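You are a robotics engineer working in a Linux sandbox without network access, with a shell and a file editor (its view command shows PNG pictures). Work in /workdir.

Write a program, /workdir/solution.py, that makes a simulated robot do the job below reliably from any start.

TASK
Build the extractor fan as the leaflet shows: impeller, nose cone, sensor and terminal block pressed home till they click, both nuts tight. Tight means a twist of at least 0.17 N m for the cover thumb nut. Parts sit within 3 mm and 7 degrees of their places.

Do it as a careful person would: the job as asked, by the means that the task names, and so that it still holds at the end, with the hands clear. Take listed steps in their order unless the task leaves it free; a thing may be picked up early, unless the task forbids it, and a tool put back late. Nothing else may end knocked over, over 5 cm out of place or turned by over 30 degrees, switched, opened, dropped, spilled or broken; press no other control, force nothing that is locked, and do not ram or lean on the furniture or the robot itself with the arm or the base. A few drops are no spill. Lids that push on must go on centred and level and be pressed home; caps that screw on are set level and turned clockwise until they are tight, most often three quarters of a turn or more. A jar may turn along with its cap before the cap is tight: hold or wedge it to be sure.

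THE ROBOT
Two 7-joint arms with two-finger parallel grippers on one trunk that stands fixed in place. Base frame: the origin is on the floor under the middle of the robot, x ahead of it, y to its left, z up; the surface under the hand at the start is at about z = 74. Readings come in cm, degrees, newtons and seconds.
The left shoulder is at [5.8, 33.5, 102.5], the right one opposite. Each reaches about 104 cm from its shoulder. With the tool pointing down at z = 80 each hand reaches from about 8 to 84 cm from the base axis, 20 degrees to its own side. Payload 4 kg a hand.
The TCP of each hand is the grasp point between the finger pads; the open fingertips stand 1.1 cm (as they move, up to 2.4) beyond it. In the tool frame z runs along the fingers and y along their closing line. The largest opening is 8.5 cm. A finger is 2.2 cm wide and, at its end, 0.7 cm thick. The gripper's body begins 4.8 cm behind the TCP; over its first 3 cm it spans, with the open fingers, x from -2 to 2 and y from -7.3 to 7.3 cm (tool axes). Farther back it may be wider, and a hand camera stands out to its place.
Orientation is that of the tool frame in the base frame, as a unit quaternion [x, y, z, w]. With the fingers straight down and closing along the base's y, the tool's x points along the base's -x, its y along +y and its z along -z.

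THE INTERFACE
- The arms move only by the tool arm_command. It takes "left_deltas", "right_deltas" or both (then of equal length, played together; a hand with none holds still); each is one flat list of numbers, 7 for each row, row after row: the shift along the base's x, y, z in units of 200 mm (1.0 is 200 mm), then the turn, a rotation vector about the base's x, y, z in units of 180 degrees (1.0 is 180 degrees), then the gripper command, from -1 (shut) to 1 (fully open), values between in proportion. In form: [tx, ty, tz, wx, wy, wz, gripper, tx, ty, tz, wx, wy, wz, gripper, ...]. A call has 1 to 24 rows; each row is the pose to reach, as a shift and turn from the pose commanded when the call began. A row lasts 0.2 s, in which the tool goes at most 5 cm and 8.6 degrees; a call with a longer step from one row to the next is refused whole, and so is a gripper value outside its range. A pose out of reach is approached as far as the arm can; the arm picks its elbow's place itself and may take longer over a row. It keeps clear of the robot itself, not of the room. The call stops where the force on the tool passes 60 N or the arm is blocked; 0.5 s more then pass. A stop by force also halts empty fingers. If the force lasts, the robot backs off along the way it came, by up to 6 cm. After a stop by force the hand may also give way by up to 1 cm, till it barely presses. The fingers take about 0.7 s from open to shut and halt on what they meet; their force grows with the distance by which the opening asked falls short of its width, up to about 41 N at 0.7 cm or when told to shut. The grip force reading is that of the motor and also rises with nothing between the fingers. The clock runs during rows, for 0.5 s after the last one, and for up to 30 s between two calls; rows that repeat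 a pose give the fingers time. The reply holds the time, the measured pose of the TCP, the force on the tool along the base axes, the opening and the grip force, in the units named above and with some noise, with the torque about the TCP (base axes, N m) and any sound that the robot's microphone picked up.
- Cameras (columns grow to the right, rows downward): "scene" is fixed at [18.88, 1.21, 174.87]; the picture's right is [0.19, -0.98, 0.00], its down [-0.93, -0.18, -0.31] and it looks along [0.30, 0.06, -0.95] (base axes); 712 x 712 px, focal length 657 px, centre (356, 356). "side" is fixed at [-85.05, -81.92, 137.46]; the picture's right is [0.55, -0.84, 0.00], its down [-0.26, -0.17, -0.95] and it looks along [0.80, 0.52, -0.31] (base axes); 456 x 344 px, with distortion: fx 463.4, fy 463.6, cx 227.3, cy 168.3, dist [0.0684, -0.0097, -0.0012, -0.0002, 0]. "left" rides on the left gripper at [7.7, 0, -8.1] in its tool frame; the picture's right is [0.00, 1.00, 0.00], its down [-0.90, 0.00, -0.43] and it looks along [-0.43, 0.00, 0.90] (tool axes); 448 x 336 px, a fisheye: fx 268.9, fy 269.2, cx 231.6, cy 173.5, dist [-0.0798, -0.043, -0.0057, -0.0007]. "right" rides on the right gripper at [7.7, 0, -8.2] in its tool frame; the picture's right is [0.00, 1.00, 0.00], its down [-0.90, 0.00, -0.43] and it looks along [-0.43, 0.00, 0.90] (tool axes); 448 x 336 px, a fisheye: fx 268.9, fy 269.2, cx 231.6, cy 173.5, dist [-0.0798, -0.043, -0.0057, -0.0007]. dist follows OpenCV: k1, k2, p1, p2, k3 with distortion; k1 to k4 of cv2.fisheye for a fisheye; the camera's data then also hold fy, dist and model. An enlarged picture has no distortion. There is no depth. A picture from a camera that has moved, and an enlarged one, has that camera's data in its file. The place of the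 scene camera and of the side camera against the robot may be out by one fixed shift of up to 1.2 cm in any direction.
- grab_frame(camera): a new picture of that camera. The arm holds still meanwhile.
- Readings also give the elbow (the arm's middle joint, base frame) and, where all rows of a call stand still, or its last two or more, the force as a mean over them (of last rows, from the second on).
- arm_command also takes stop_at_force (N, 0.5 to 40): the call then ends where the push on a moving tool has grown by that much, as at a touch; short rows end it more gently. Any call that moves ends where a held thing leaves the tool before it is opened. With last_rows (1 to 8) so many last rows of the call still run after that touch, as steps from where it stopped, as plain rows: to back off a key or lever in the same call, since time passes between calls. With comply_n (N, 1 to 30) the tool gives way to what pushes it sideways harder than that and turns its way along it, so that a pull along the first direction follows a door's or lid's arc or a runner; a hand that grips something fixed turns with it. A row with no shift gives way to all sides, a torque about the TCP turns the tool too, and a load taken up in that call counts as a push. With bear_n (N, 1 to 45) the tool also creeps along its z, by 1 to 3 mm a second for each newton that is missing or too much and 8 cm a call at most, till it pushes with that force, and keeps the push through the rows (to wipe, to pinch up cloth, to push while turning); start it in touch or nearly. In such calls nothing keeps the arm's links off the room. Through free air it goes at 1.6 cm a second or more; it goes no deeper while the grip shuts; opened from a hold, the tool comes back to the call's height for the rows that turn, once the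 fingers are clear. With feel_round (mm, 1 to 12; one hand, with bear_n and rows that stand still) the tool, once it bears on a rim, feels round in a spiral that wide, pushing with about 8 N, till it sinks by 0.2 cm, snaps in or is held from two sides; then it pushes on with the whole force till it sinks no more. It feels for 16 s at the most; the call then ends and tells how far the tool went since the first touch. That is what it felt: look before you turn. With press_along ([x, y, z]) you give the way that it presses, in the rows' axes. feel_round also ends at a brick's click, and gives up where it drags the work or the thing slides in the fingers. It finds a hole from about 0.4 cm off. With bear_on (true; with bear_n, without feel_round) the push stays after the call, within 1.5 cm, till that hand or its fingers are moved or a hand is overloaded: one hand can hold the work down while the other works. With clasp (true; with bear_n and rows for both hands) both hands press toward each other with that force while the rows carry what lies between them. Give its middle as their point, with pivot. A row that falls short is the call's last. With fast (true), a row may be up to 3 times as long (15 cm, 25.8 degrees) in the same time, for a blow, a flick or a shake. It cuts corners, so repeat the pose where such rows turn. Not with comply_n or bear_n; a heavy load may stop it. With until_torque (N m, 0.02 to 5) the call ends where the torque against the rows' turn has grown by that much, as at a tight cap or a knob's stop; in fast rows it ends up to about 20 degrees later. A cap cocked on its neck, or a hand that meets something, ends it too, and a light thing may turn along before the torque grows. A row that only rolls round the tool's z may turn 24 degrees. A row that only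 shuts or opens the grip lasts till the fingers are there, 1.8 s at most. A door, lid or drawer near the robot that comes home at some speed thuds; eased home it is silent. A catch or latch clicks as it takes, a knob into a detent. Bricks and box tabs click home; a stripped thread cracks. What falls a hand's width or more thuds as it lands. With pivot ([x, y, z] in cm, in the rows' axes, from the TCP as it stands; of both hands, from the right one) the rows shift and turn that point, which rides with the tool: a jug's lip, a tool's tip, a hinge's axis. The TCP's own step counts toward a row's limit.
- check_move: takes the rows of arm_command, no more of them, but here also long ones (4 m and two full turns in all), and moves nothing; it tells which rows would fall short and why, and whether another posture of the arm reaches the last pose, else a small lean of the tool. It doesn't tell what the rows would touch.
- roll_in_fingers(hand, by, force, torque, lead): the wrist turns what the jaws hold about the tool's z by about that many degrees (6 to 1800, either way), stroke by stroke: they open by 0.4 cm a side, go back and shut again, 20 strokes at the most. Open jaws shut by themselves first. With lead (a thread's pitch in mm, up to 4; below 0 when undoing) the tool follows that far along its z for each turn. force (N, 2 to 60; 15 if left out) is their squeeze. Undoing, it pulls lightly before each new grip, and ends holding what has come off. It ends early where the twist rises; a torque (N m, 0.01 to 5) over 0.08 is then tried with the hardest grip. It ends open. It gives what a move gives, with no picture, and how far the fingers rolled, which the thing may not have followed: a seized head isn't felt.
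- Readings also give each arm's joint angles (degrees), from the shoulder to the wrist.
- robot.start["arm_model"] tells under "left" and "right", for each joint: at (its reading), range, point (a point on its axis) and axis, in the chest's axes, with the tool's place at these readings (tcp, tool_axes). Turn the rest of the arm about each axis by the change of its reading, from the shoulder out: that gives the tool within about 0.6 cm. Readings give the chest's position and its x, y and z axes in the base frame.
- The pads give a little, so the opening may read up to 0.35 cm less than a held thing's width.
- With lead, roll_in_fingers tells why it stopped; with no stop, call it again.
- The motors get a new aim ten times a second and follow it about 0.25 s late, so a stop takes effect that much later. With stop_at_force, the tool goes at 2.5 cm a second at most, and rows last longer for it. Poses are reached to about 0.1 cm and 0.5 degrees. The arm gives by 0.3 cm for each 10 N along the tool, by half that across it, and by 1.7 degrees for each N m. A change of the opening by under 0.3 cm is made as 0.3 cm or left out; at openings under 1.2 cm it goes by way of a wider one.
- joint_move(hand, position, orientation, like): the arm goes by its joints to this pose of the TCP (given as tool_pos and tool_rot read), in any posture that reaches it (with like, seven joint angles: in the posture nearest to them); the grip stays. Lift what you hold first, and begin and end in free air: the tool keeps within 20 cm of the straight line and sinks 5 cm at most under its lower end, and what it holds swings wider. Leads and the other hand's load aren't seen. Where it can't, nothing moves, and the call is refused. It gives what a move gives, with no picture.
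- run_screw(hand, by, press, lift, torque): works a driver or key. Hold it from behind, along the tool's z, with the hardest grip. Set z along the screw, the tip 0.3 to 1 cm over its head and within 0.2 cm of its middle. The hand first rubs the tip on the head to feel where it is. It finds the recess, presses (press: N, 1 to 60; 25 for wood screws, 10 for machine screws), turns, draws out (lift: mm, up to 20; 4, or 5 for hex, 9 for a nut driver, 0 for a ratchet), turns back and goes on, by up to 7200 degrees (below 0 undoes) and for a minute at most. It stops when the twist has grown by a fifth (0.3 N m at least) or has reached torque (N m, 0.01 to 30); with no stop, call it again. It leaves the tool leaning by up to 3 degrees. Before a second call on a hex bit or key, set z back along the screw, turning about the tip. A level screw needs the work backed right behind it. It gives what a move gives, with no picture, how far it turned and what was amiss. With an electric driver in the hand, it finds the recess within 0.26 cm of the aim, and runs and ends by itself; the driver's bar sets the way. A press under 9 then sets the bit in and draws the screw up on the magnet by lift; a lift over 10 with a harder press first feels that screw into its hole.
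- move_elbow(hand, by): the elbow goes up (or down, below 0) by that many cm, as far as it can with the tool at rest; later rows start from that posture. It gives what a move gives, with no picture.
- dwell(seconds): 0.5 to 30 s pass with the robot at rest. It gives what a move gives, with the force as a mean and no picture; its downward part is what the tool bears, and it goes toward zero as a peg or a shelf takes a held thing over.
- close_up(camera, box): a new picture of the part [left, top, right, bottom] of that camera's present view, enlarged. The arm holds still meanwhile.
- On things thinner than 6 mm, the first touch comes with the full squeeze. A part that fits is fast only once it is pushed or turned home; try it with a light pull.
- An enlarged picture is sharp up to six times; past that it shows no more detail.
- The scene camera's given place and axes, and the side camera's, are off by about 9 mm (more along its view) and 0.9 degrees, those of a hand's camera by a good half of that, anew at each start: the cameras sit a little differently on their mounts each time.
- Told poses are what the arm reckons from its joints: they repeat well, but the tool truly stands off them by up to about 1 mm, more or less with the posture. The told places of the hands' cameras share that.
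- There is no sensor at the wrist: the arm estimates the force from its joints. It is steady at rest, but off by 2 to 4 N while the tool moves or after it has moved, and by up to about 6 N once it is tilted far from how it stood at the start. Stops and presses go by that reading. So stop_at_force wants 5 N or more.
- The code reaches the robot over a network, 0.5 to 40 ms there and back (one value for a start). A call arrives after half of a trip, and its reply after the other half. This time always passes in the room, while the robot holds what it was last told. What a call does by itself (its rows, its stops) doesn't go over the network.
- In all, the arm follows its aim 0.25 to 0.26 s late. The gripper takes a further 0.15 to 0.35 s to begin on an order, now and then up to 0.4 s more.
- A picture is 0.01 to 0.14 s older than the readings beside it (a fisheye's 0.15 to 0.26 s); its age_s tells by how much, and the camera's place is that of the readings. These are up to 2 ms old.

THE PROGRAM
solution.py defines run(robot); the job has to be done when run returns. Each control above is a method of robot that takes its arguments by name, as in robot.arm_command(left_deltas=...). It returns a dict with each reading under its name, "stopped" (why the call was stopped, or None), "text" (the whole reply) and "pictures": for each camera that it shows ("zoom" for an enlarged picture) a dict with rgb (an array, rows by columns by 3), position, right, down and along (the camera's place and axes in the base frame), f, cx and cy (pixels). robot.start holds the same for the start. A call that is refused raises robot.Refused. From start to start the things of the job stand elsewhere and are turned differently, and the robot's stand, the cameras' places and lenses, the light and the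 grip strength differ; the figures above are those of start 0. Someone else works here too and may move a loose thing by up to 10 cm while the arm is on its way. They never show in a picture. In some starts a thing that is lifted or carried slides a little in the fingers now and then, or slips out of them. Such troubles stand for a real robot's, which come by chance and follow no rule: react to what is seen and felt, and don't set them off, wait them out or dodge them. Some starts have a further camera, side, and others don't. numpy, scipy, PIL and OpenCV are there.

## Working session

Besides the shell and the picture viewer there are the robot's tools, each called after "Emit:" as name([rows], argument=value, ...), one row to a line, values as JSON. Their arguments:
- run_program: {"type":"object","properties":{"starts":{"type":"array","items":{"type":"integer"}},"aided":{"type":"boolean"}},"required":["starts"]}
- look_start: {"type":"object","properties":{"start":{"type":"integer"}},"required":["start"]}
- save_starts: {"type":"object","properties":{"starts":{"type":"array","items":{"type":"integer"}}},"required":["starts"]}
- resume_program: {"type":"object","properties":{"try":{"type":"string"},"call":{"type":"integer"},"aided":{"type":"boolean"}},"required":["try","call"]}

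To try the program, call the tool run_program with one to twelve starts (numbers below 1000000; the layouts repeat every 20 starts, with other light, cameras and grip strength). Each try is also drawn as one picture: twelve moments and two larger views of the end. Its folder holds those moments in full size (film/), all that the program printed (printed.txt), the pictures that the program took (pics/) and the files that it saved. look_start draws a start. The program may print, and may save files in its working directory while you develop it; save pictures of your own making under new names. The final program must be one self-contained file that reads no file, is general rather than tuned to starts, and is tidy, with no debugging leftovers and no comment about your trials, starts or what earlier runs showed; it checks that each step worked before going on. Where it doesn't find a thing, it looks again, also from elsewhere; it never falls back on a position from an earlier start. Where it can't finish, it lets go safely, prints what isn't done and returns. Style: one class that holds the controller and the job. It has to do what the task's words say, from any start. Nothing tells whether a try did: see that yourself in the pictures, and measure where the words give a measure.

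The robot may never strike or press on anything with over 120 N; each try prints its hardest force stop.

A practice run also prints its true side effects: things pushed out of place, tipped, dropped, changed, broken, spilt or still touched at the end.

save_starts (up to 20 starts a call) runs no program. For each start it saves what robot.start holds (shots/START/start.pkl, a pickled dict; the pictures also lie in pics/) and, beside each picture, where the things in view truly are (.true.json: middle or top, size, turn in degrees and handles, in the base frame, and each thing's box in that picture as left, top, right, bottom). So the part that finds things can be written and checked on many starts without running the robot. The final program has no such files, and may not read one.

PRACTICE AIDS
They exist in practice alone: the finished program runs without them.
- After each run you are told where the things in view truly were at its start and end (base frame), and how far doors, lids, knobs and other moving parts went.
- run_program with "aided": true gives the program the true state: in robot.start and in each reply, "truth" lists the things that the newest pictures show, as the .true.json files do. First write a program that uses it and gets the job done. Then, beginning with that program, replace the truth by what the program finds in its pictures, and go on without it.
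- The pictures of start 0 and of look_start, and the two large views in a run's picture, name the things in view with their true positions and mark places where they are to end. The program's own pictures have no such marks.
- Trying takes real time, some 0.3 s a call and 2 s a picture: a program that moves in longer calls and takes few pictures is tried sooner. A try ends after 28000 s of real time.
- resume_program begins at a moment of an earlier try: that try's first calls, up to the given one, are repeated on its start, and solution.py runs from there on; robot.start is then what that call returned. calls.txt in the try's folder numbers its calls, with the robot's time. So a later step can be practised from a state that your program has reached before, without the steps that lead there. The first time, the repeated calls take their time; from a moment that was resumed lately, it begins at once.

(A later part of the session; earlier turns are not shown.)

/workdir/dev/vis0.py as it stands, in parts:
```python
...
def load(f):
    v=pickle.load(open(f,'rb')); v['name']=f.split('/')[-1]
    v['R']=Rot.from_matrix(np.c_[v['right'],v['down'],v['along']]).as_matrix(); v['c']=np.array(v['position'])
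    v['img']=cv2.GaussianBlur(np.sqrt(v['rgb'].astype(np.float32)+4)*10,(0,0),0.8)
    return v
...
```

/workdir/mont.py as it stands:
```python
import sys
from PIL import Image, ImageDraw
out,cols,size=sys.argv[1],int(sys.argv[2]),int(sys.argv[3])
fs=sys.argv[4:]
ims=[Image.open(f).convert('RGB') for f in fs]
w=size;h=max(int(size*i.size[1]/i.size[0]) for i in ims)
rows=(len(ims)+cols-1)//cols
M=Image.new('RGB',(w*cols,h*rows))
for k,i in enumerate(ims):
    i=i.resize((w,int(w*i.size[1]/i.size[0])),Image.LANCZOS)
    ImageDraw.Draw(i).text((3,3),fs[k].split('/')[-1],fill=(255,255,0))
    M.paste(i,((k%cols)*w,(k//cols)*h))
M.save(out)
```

View /workdir/v.png

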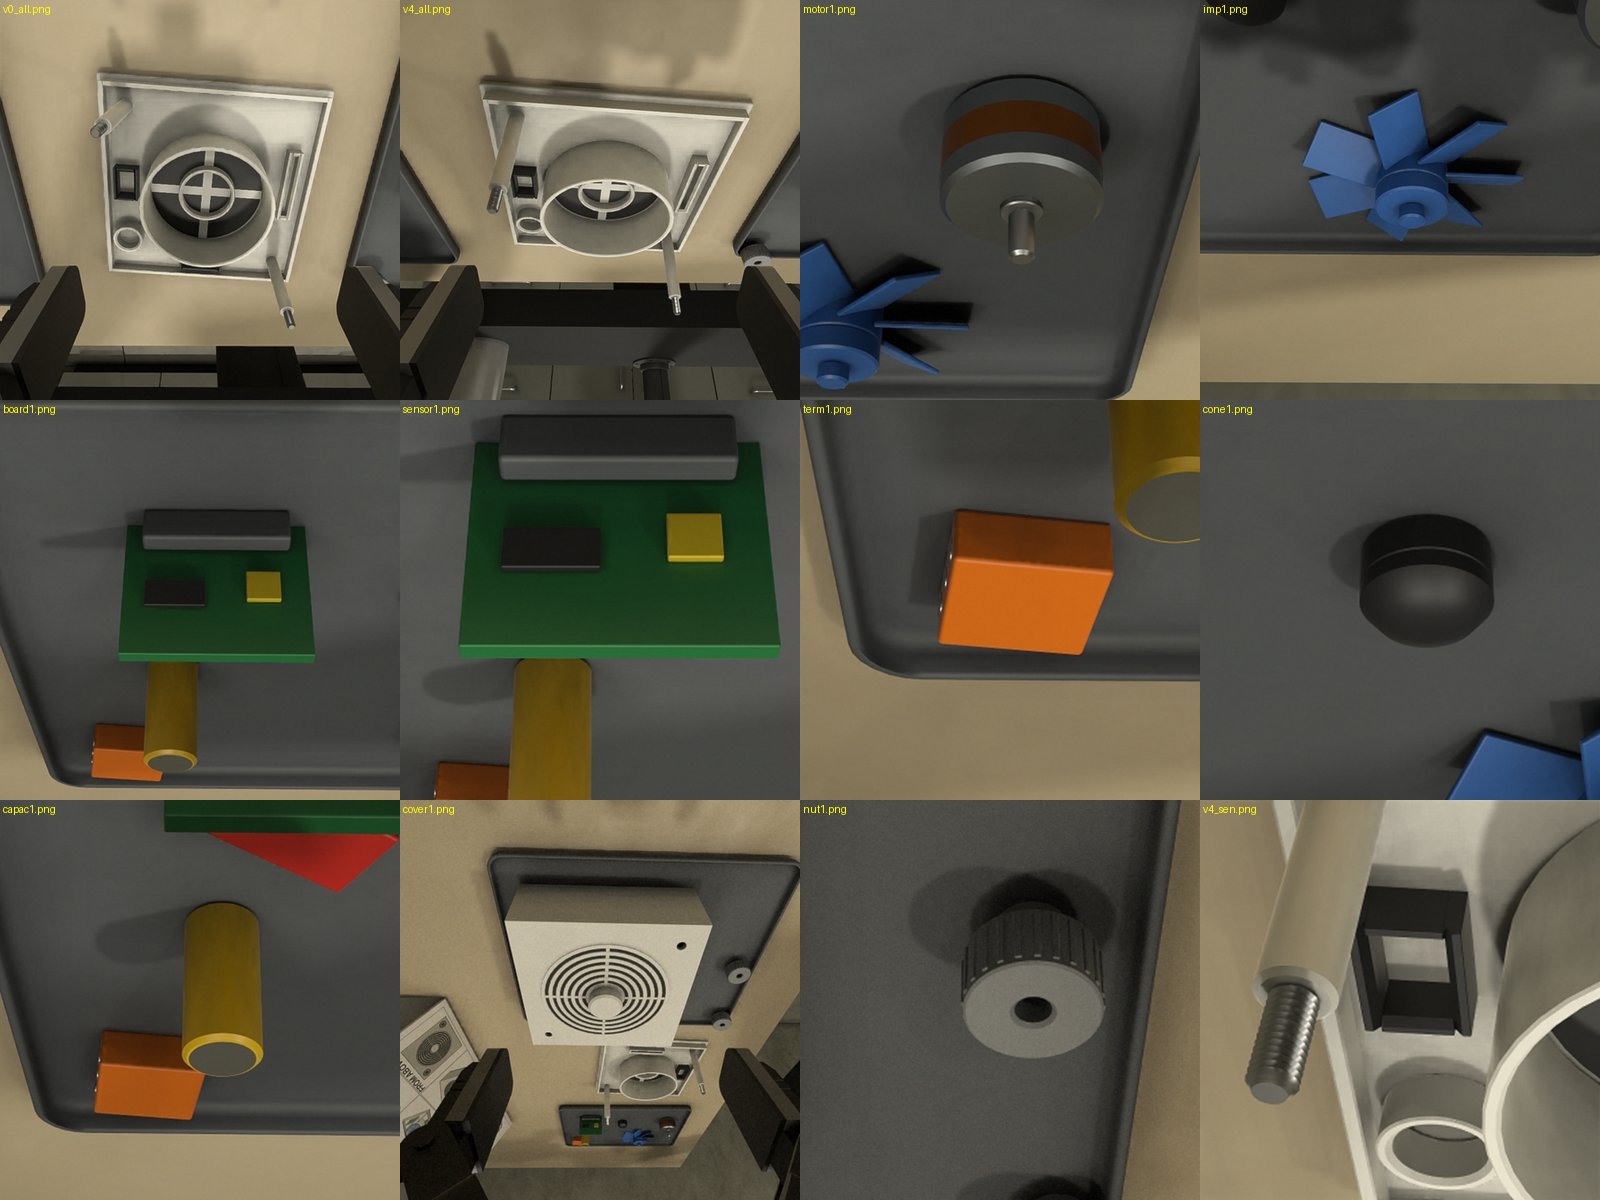

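```bash
cd /workdir && python3 - <<'E'
import pickle,glob,numpy as np
from scipy.spatial.transform import Rotation as Rot
a=np.radians(25.47); Rm=np.array([[0,1,0],[-np.cos(a),0,-np.sin(a)],[-np.sin(a),0,np.cos(a)]]).T
v=pickle.load(open('runs/006_start1/v3_all.pkl','rb'))
print({k:x for k,x in v['state'].items() if k!='truth'}); print({k:x for k,x in v.items() if k not in('rgb','state','truth')})
for S in range(0,20,2):
    s=pickle.load(open(f'shots/{S}/start.pkl','rb'))
    for h in('left','right'):
        p=s['pictures'][h]; Rc=np.c_[p['right'],p['down'],p['along']]; R=Rot.from_quat(s[h+'_tool_rot']).as_matrix()
        print(S,h,np.round(R.T@(np.array(p['position'])-s[h+'_tool_pos']),2),Rot.from_matrix(Rm.T@R.T@Rc).as_rotvec(degrees=True).round(2),p['f'],p['cx'],p['cy'],p.get('fy'),p.get('dist'),p['rgb'].shape,s[h+'_tool_pos'])
print(s['arm_model'])
E
python3 mont.py v.png 5 380 $(for i in $(seq 0 19); do echo shots/$i/pics/*left.png; done)
```

```text
{'stopped': None, 'time': 38.0, 'left_tool_pos': [50.83, 14.84, 91.79], 'left_tool_rot': [0.708, 0.706, 0.001, 0.002], 'left_ft_force': [0.9, -0.9, 0.3], 'left_ft_torque': [0.11, 0.15, -0.03], 'left_opening': 8.51, 'left_gripper_force': 0.0, 'left_joint angles': [25.8, 30.2, 6.1, 90.7, -3.6, 59.0, -108.5], 'left_elbow': [25.3, 24.18, 138.81], 'right_tool_pos': [45.02, -29.98, 105.03], 'right_tool_rot': [0.984, 0.176, -0.002, -0.001], 'right_ft_force': [-0.8, -1.4, -0.9], 'right_ft_torque': [0.25, -0.08, 0.01], 'right_opening': 8.51, 'right_gripper_force': 0.1, 'right_joint angles': [3.9, 12.0, -0.4, 92.1, 0.1, 76.1, 16.0], 'right_elbow': [14.8, -32.9, 143.62], 'chest position': [-0.0, 0.0, 102.49], 'chest axes': [[1.0, 0.0, 0.0], [0.0, 1.0, 0.0], [0.0, 0.0, 1.0]], 'left_mean force': [0.9, -1.01, 0.31], 'right_mean force':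 [-0.75, -1.42, -0.86], "left joints allow a turn about the tool's z of": [340.0, -120.0]}
{'position': array([50.86, 22.61, 99.95]), 'right': array([ 1.    , -0.0033,  0.0039]), 'down': array([-0.0047, -0.9012,  0.4334]), 'along': array([ 0.0021, -0.4334, -0.9012]), 'f': 371.8, 'cx': 225.1, 'cy': 225.8, 'age_s': 0.244, 'cam': 'left', 'box': [np.float64(97.81458497503192), np.float64(72.90040214087671), np.float64(363.62501089031946), np.float64(272.2582215773424)]}
0 left [ 7.66  0.13 -8.15] [-0.01 -0.03 -0.02] 268.9 231.6 173.5 269.2 [-0.0798 -0.043  -0.0057 -0.0007] (336, 448, 3) [49.36, 22.67, 101.45]
0 right [ 7.66 -0.1  -8.1 ] [ 0.02  0.01 -0.01] 268.9 231.6 173.5 269.2 [-0.0798 -0.043  -0.0057 -0.0007] (336, 448, 3) [44.46, -11.65, 109.58]
2 left [ 7.77  0.1  -8.13] [ 0.06  0.06 -0.12] 268.9 231.6 173.5 269.2 [-0.0798 -0.043  -0.0057 -0.0007] (336, 448, 3) [53.42, 9.71, 100.91]
2 right [ 7.68 -0.09 -8.12] [ 0.05  0.07 -0.  ] 268.9 231.6 173.5 269.2 [-0.0798 -0.043  -0.0057 -0.0007] (336, 448, 3) [47.97, -25.53, 100.82]
4 left [ 7.71  0.1  -8.2 ] [-0.05  0.06  0.03] 268.9 231.6 173.5 269.2 [-0.0798 -0.043  -0.0057 -0.0007] (336, 448, 3) [42.35, 34.09, 106.72]
4 right [ 7.67 -0.06 -8.1 ] [-0.03  0.   -0.06] 268.9 231.6 173.5 269.2 [-0.0798 -0.043  -0.0057 -0.0007] (336, 448, 3) [45.36, -7.5, 103.13]
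6 left [ 7.71 -0.07 -8.19] [0.11 0.02 0.01] 268.9 231.6 173.5 269.2 [-0.0798 -0.043  -0.0057 -0.0007] (336, 448, 3) [42.16, 18.31, 108.8]
6 right [ 7.75  0.07 -8.11] [ 0.08  0.06 -0.02] 268.9 231.6 173.5 269.2 [-0.0798 -0.043  -0.0057 -0.0007] (336, 448, 3) [46.54, -28.05, 101.04]
8 left [ 7.78 -0.01 -8.19] [ 0.03 -0.02 -0.03] 268.9 231.6 173.5 269.2 [-0.0798 -0.043  -0.0057 -0.0007] (336, 448, 3) [49.87, 21.53, 101.05]
8 right [ 7.62  0.08 -8.12] [ 0.1  -0.03  0.  ] 268.9 231.6 173.5 269.2 [-0.0798 -0.043  -0.0057 -0.0007] (336, 448, 3) [43.55, -14.76, 105.8]
10 left [ 7.74 -0.05 -8.19] [-0.03 -0.07 -0.08] 268.9 231.6 173.5 269.2 [-0.0798 -0.043  -0.0057 -0.0007] (336, 448, 3) [47.04, 27.2, 102.29]
10 right [ 7.69  0.09 -8.11] [-0.1  -0.02  0.01] 268.9 231.6 173.5 269.2 [-0.0798 -0.043  -0.0057 -0.0007] (336, 448, 3) [45.36, -7.32, 105.75]
12 left [ 7.83 -0.03 -8.19] [-0.09 -0.11 -0.03] 268.9 231.6 173.5 269.2 [-0.0798 -0.043  -0.0057 -0.0007] (336, 448, 3) [48.21, 25.07, 103.81]
12 right [ 7.6   0.05 -8.09] [ 0.02 -0.    0.  ] 268.9 231.6 173.5 269.2 [-0.0798 -0.043  -0.0057 -0.0007] (336, 448, 3) [41.34, -20.02, 109.32]
14 left [ 7.62 -0.06 -8.2 ] [-0.14 -0.05 -0.02] 268.9 231.6 173.5 269.2 [-0.0798 -0.043  -0.0057 -0.0007] (336, 448, 3) [49.34, 22.65, 103.99]
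14 right [ 7.79  0.04 -8.12] [-0.13  0.02  0.04] 268.9 231.6 173.5 269.2 [-0.0798 -0.043  -0.0057 -0.0007] (336, 448, 3) [49.42, -22.72, 102.22]
16 left [ 7.57 -0.   -8.19] [-0.08 -0.02  0.14] 268.9 231.6 173.5 269.2 [-0.0798 -0.043  -0.0057 -0.0007] (336, 448, 3) [47.02, 27.24, 101.95]
16 right [ 7.76 -0.02 -8.14] [-0.04 -0.05  0.12] 268.9 231.6 173.5 269.2 [-0.0798 -0.043  -0.0057 -0.0007] (336, 448, 3) [51.24, -18.01, 102.6]
18 left [ 7.7   0.1  -8.22] [-0.07 -0.08 -0.1 ] 268.9 231.6 173.5 269.2 [-0.0798 -0.043  -0.0057 -0.0007] (336, 448, 3) [40.32, 22.06, 108.87]
18 right [ 7.65 -0.05 -8.14] [-0.04 -0.08  0.02] 268.9 231.6 173.5 269.2 [-0.0798 -0.043  -0.0057 -0.0007] (336, 448, 3) [44.75, -10.58, 107.24]
{'left': {'at': [-12.07, 8.98, -34.8, 90.52, 5.13, 82.08, 156.97], 'range': [[-175.0, 175.0], [-126.0, 126.0], [-175.0, 175.0], [2.0, 145.0], [-175.0, 175.0], [-117.0, 117.0], [-175.0, 175.0]], 'point': [[6.0, 33.0, -12.84], [5.89, 33.53, 0.0], [8.96, 34.84, 20.78], [11.93, 34.93, 41.62], [30.68, 26.24, 38.82], [40.32, 22.11, 37.36], [40.32, 22.08, 20.62]], 'axis': [[0.0, 0.0, -1.0], [-0.2091, 0.9779, 0.0], [0.1526, 0.0326, 0.9877], [0.3796, 0.9209, -0.0891], [0.9111, -0.3888, -0.1372], [0.3925, 0.9198, -0.0005], [0.0003, -0.0007, -1.0]], 'slides': [False, False, False, False, False, False, False], 'tcp': [40.33, 22.07, 6.41], 'tool_axes': [[-1.0, 0.0014, -0.0003], [0.0014, 1.0, -0.0007], [0.0003, -0.0007, -1.0]]}, 'right': {'at': [10.97, 21.3, -28.47, 77.99, 10.1, 83.12, 141.07], 'range': [[-175.0, 175.0], [-126.0, 126.0], [-175.0, 175.0], [2.0, 145.0], [-175.0, 175.0], [-117.0, 117.0], [-175.0, 175.0]], 'point': [[6.0, -33.0, -12.84], [6.1, -33.53, 0.0], [13.72, -32.7, 19.6], [20.84, -30.75, 39.31], [36.55, -17.24, 36.95], [44.71, -10.61, 35.7], [44.73, -10.59, 18.95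]], 'axis': [[0.0, 0.0, 1.0], [-0.1902, 0.9817, 0.0], [-0.3566, -0.0691, -0.9317], [-0.6033, 0.7785, 0.1731], [-0.772, -0.6245, 0.1185], [-0.6291, 0.7774, -0.001], [-0.0017, -0.0001, 1.0]], 'slides': [False, False, False, False, False, False, False], 'tcp': [44.76, -10.59, 4.75], 'tool_axes': [[-1.0, -0.0009, -0.0017], [-0.0009, 1.0, 0.0001], [0.0017, 0.0001, -1.0]]}}
```

View /workdir/v.png

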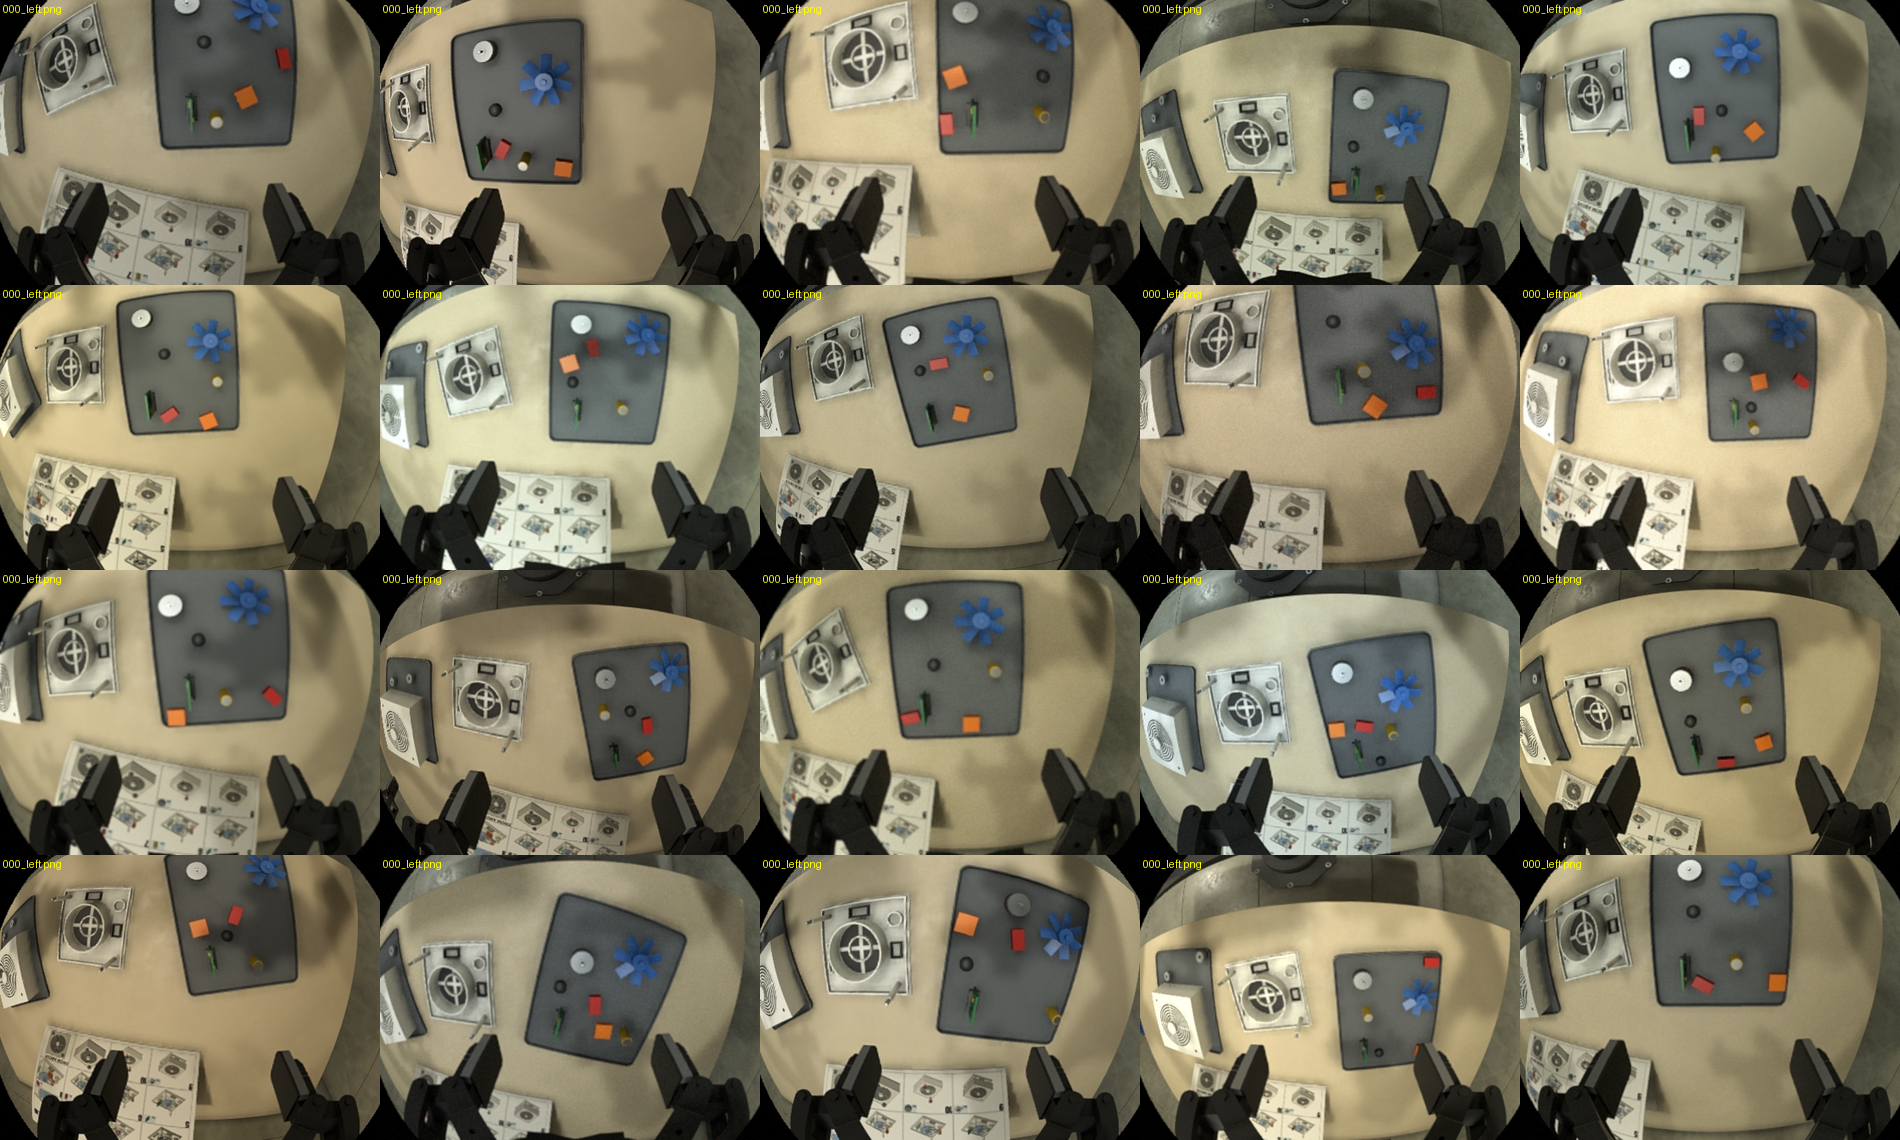

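```bash
cd /workdir && cat > dev/truth.py <<'E'
import json,glob,numpy as np
def things(S):
    out={}
    for f in sorted(glob.glob(f'/workdir/shots/{S%20}/pics/*.true.json')):
        for t in json.load(open(f))['things']:
            n=t['name']
            if n=='cover thumb nut':
                L=out.setdefault(n,[])
                if not any(np.allclose(t['centre'],u['centre']) for u in L): L.append(t)
            else: out[n]=t
    return out
E
python3 - <<'E'
import sys; sys.path.insert(0,'dev')
from truth import *
def loc(t,ref):
    a=np.radians(ref['yaw']); d=np.array(t['centre'][:2])-ref['centre'][:2]
    return np.array([d[0]*np.cos(a)+d[1]*np.sin(a),-d[0]*np.sin(a)+d[1]*np.cos(a)])
for S in range(20):
    T=things(S); tr=T['fan parts tray']; s=f'{S} '
    for n in('humidity sensor','terminal block','nose cone','capacitor','fan motor'):
        if n not in T: continue
        p=loc(T[n],tr); s+=f"{n[:4]} {11.5-abs(p[0]):.1f},{14.5-abs(p[1]):.1f} "+(f"y{(T[n]['yaw']-tr['yaw'])%90:.0f} " if n[0] in 'ht' else '')+f"t{T[n]['tilt']} z{T[n]['foot_top_z'][0]}| "
    for t in T['cover thumb nut']:
        p=loc(t,T['fan cover tray']); q=loc(t,T['fan cover']); s+=f"nut {11.5-abs(p[0]):.1f},{14.5-abs(p[1]):.1f} t{t['tilt']} c{abs(q).max()-8.5:.1f}|"
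    print(s)
for S in range(20):
    T=things(S); L=T['fan leaflet']; print(S,L['centre'],L['size'],L['yaw'],L['tilt'],L['foot_top_z'],'plate',T['fan back plate']['centre'][:2],T['fan back plate']['yaw'],'trays',T['fan parts tray']['centre'][:2],T['fan parts tray']['yaw'],T['fan cover tray']['centre'][:2],T['fan cover tray']['yaw'],T['fan cover']['yaw'])
E
```

```text
0 humi 2.7,13.4 y76 t90 z74.4| term 8.9,8.8 y26 t90 z74.4| nose 7.7,11.4 t0 z74.4| capa 9.2,5.7 t0 z74.4| fan  5.4,5.0 t0 z74.4| nut 4.2,2.0 t0 c7.6|nut 5.3,3.0 t0 c7.3|
1 humi 8.9,7.2 y9 t90 z74.4| term 3.3,3.6 y81 t90 z74.4| nose 8.4,14.5 t0 z74.4| capa 9.8,5.6 t0 z74.4| fan  7.6,4.2 t0 z74.4| nut 10.6,2.4 t0 c7.1|nut 1.7,1.4 t3 c8.1|
2 humi 1.4,5.5 y45 t90 z74.4| term 2.8,13.0 y20 t90 z74.4| nose 6.0,13.8 t0 z74.4| capa 6.5,7.8 t0 z74.4| fan  4.3,5.7 t0 z74.4| nut 6.9,4.5 t0 c5.0|nut 11.3,2.8 t0 c6.7|
3 humi 4.3,4.7 y86 t90 z74.4| term 2.3,4.2 y8 t90 z74.4| nose 4.6,14.0 t0 z74.4| capa 11.0,4.0 t0 z74.4| fan  5.5,5.0 t0 z74.4| nut 5.1,1.3 t4 c8.1|nut 11.3,5.1 t0 c4.3|
4 humi 7.8,9.9 y48 t90 z74.4| term 5.2,6.4 y40 t90 z74.4| nose 11.1,10.7 t0 z74.4| capa 10.4,2.5 t0 z74.4| fan  5.2,9.7 t0 z74.4| nut 2.2,6.5 t0 c3.1|nut 1.6,2.7 t0 c6.8|
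5 humi 9.1,4.2 y12 t90 z74.4| term 6.3,2.4 y20 t90 z74.4| nose 9.1,12.7 t0 z74.4| capa 4.5,10.9 t0 z74.4| fan  5.6,5.1 t0 z74.4| nut 6.9,4.5 t0 c5.0|nut 11.1,4.5 t0 c5.0|
6 humi 7.9,9.4 y73 t90 z74.4| term 3.7,12.6 y22 t90 z74.4| nose 4.5,12.7 t0 z74.4| capa 9.0,8.7 t0 z74.4| fan  5.4,5.0 t0 z74.4| nut 1.6,1.6 t2 c8.0|nut 4.2,5.0 t0 c4.6|
7 humi 9.3,11.9 y16 t90 z74.4| term 11.4,6.2 y66 t90 z74.4| nose 5.5,12.5 t0 z74.4| capa 4.9,13.6 t0 z74.4| fan  5.5,5.0 t0 z74.4| nut 2.9,4.7 t0 c4.8|nut 5.7,5.7 t0 c3.8|
8 humi 3.2,4.5 y63 t90 z74.4| term 10.9,2.6 y52 t90 z74.4| nose 5.5,12.5 t0 z74.4| capa 9.1,8.8 t0 z74.4| fan  7.3,4.3 t0 z74.4| nut 2.8,3.5 t0 c6.0|nut 2.7,6.5 t0 c3.0|
9 humi 3.5,13.0 y71 t90 z74.4| term 10.4,12.9 y12 t90 z74.4| nose 9.0,7.5 t0 z74.4| capa 9.3,3.8 t0 z74.4| fan  5.5,12.0 t0 z74.4| nut 6.2,6.8 t0 c2.8|nut 6.9,4.5 t0 c5.1|
10 humi 3.1,4.9 y4 t90 z74.4| term 2.8,2.0 y88 t90 z74.4| nose 7.4,13.9 t0 z74.4| capa 11.2,5.7 t0 z74.4| fan  3.6,7.8 t0 z74.4| nut 9.6,1.9 t0 c7.6|nut 2.4,6.7 t0 c2.8|
11 humi 10.0,12.6 y34 t90 z74.4| term 10.7,4.5 y29 t90 z74.4| nose 9.6,12.7 t0 z74.4| capa 4.4,11.2 t0 z74.4| fan  5.5,5.0 t0 z74.4| nut 7.0,4.5 t0 c4.9|nut 6.5,6.5 t0 c3.0|
12 humi 2.7,4.7 y69 t90 z74.4| term 9.3,3.0 y89 t90 z74.4| nose 7.6,14.2 t0 z74.4| capa 5.5,13.5 t0 z74.4| fan  5.4,5.0 t0 z74.4| nut 3.2,5.0 t0 c4.4|nut 10.0,2.2 t0 c7.2|
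13 humi 7.7,12.4 y41 t90 z74.4| term 2.4,12.7 y85 t90 z74.4| nose 10.2,2.9 t0 z74.4| capa 10.2,10.8 t0 z74.4| fan  5.5,5.1 t0 z74.4| nut 2.2,2.0 t0 c7.5|nut 11.3,3.4 t0 c6.1|
14 humi 10.6,2.4 y24 t90 z74.4| term 4.6,5.9 y12 t90 z74.4| nose 5.5,12.4 t0 z74.4| capa 7.4,14.2 t0 z74.4| fan  5.7,8.3 t0 z74.4| nut 3.3,5.1 t0 c4.4|nut 5.3,1.6 t3 c8.0|
15 humi 10.9,14.3 y25 t90 z74.4| term 4.2,13.3 y5 t90 z74.4| nose 9.0,11.0 t0 z74.4| capa 9.5,5.5 t0 z74.4| fan  5.6,4.9 t0 z74.4| nut 11.4,3.5 t0 c6.0|nut 4.5,5.2 t0 c4.2|
16 humi 10.9,11.8 y45 t90 z74.4| term 9.0,7.2 y10 t90 z74.4| nose 4.3,13.5 t0 z74.4| capa 5.0,7.8 t0 z74.4| fan  6.5,10.1 t0 z74.4| nut 2.3,5.3 t0 c4.2|nut 3.0,5.9 t0 c3.6|
17 humi 10.6,10.4 y17 t90 z74.4| term 2.3,9.4 y82 t90 z74.4| nose 3.4,13.3 t0 z74.4| capa 2.9,7.2 t0 z74.4| fan  9.3,4.9 t0 z74.4| nut 11.2,3.9 t0 c5.7|nut 6.9,4.5 t0 c4.9|
18 humi 2.7,2.3 y12 t90 z74.4| term 3.0,4.5 y86 t90 z74.4| nose 9.2,4.8 t0 z74.4| capa 6.2,12.4 t0 z74.4| fan  5.5,5.1 t0 z74.4| nut 2.2,1.6 t0 c8.0|nut 7.2,6.8 t0 c2.8|
19 humi 8.3,4.2 y23 t90 z74.4| term 2.0,4.6 y1 t90 z74.4| nose 7.1,12.6 t0 z74.4| capa 9.4,8.5 t0 z74.4| fan  6.7,5.7 t0 z74.4| nut 3.0,1.9 t0 c7.5|nut 7.2,1.3 t4 c8.1|
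0 [78.0, 11.9, 87.3] [42.0, 19.3, 26.5] -104.0 0 [74.0, 100.5] plate [41.8, 0.3] -76.0 trays [44.4, 28.5] -88.0 [44.3, -26.1] -101.0 172.0Traceback (most recent call last):
  File "<stdin>", line 15, in <module>
KeyError: 'fan leaflet'
```

```bash
cd /workdir && python3 - <<'E'
import sys; sys.path.insert(0,'dev')
from truth import *
for S in range(20):
    T=things(S); L=T.get('fan leaflet')
    s=f"{S} plate {T['fan back plate']['centre'][:2]} {T['fan back plate']['yaw']} trays {T['fan parts tray']['centre'][:2]} {T['fan parts tray']['yaw']} {T['fan cover tray']['centre'][:2]} {T['fan cover tray']['yaw']} cov {T['fan cover']['yaw']}"
    if L:
        a=np.radians(L['yaw']+90); n=np.array([np.cos(a),np.sin(a)]); t=np.array([-n[1],n[0]]); c=np.array(L['centre'][:2])-n*L['size'][1]/2
        s+=f" | foot {np.round(c-21*t,0)} {np.round(c+21*t,0)} {L['size'][1]}"
    print(s)
E
```

```text
0 plate [41.8, 0.3] -76.0 trays [44.4, 28.5] -88.0 [44.3, -26.1] -101.0 cov 172.0 | foot [64. -6.] [74. 35.] 19.3
1 plate [50.8, 11.0] -95.0 trays [53.6, 37.6] -90.0 [55.0, -13.7] -91.0 cov -91.0
2 plate [46.6, -5.2] -86.0 trays [49.5, 18.2] -90.0 [48.0, -38.8] -92.0 cov -92.0 | foot [ 66. -40.] [66.  2.] 19.3
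3 plate [53.2, -2.8] -89.0 trays [55.3, 24.5] -93.0 [55.5, -33.8] -85.0 cov -85.0
4 plate [41.6, 8.7] -90.0 trays [42.6, 34.5] -87.0 [44.3, -22.5] -107.0 cov -107.0 | foot [59. -0.] [70. 41.] 19.3
5 plate [42.7, 1.2] -94.0 trays [44.1, 24.9] -87.0 [42.3, -26.7] -64.0 cov -64.0 | foot [ 65. -18.] [70. 23.] 19.3
6 plate [42.1, -4.1] -81.0 trays [43.3, 24.7] -93.0 [43.9, -30.2] -100.0 cov -100.0 | foot [ 65. -16.] [67. 26.] 19.3
7 plate [40.3, 5.6] -83.0 trays [45.3, 31.4] -79.0 [44.1, -22.4] -89.0 cov -89.0 | foot [ 65. -21.] [74. 20.] 19.3
8 plate [41.2, 2.3] -98.0 trays [42.1, 27.9] -85.0 [45.1, -22.1] -88.0 cov -88.0 | foot [ 68. -22.] [71. 20.] 19.3
9 plate [41.5, -7.5] -89.0 trays [44.6, 17.7] -88.0 [43.1, -35.2] -112.0 cov -112.0 | foot [ 62. -39.] [70.  3.] 19.3
10 plate [43.6, 5.2] -90.0 trays [43.5, 31.8] -86.0 [42.7, -17.5] -94.0 cov -94.0 | foot [62.  0.] [72. 41.] 19.3
11 plate [49.9, -0.1] -100.0 trays [53.5, 31.0] -79.0 [52.2, -27.8] -102.0 cov -102.0
12 plate [47.1, -2.1] -70.0 trays [48.7, 24.5] -88.0 [51.2, -28.0] -88.0 cov -88.0
13 plate [53.1, 12.9] -88.0 trays [54.3, 39.8] -79.0 [55.2, -13.0] -102.0 cov -102.0
14 plate [58.6, -1.2] -88.0 trays [57.6, 23.4] -81.0 [59.1, -28.0] -83.0 cov -83.0
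15 plate [42.7, 3.5] -101.0 trays [42.1, 32.4] -80.0 [45.8, -24.7] -82.0 cov -82.0 | foot [ 67. -16.] [72. 26.] 19.3
16 plate [52.7, 3.5] -96.0 trays [54.6, 31.6] -106.0 [53.3, -23.1] -77.0 cov -77.0
17 plate [46.7, 9.7] -91.0 trays [49.7, 35.3] -98.0 [48.2, -19.6] -71.0 cov -74.0 | foot [74. -6.] [71. 36.] 19.3
18 plate [50.9, 7.0] -83.0 trays [56.2, 33.6] -86.0 [52.2, -18.8] -97.0 cov -97.0
19 plate [43.0, 3.7] -83.0 trays [43.5, 28.5] -90.0 [46.3, -20.7] -85.0 cov -85.0 | foot [ 66. -28.] [71. 14.] 19.3
```

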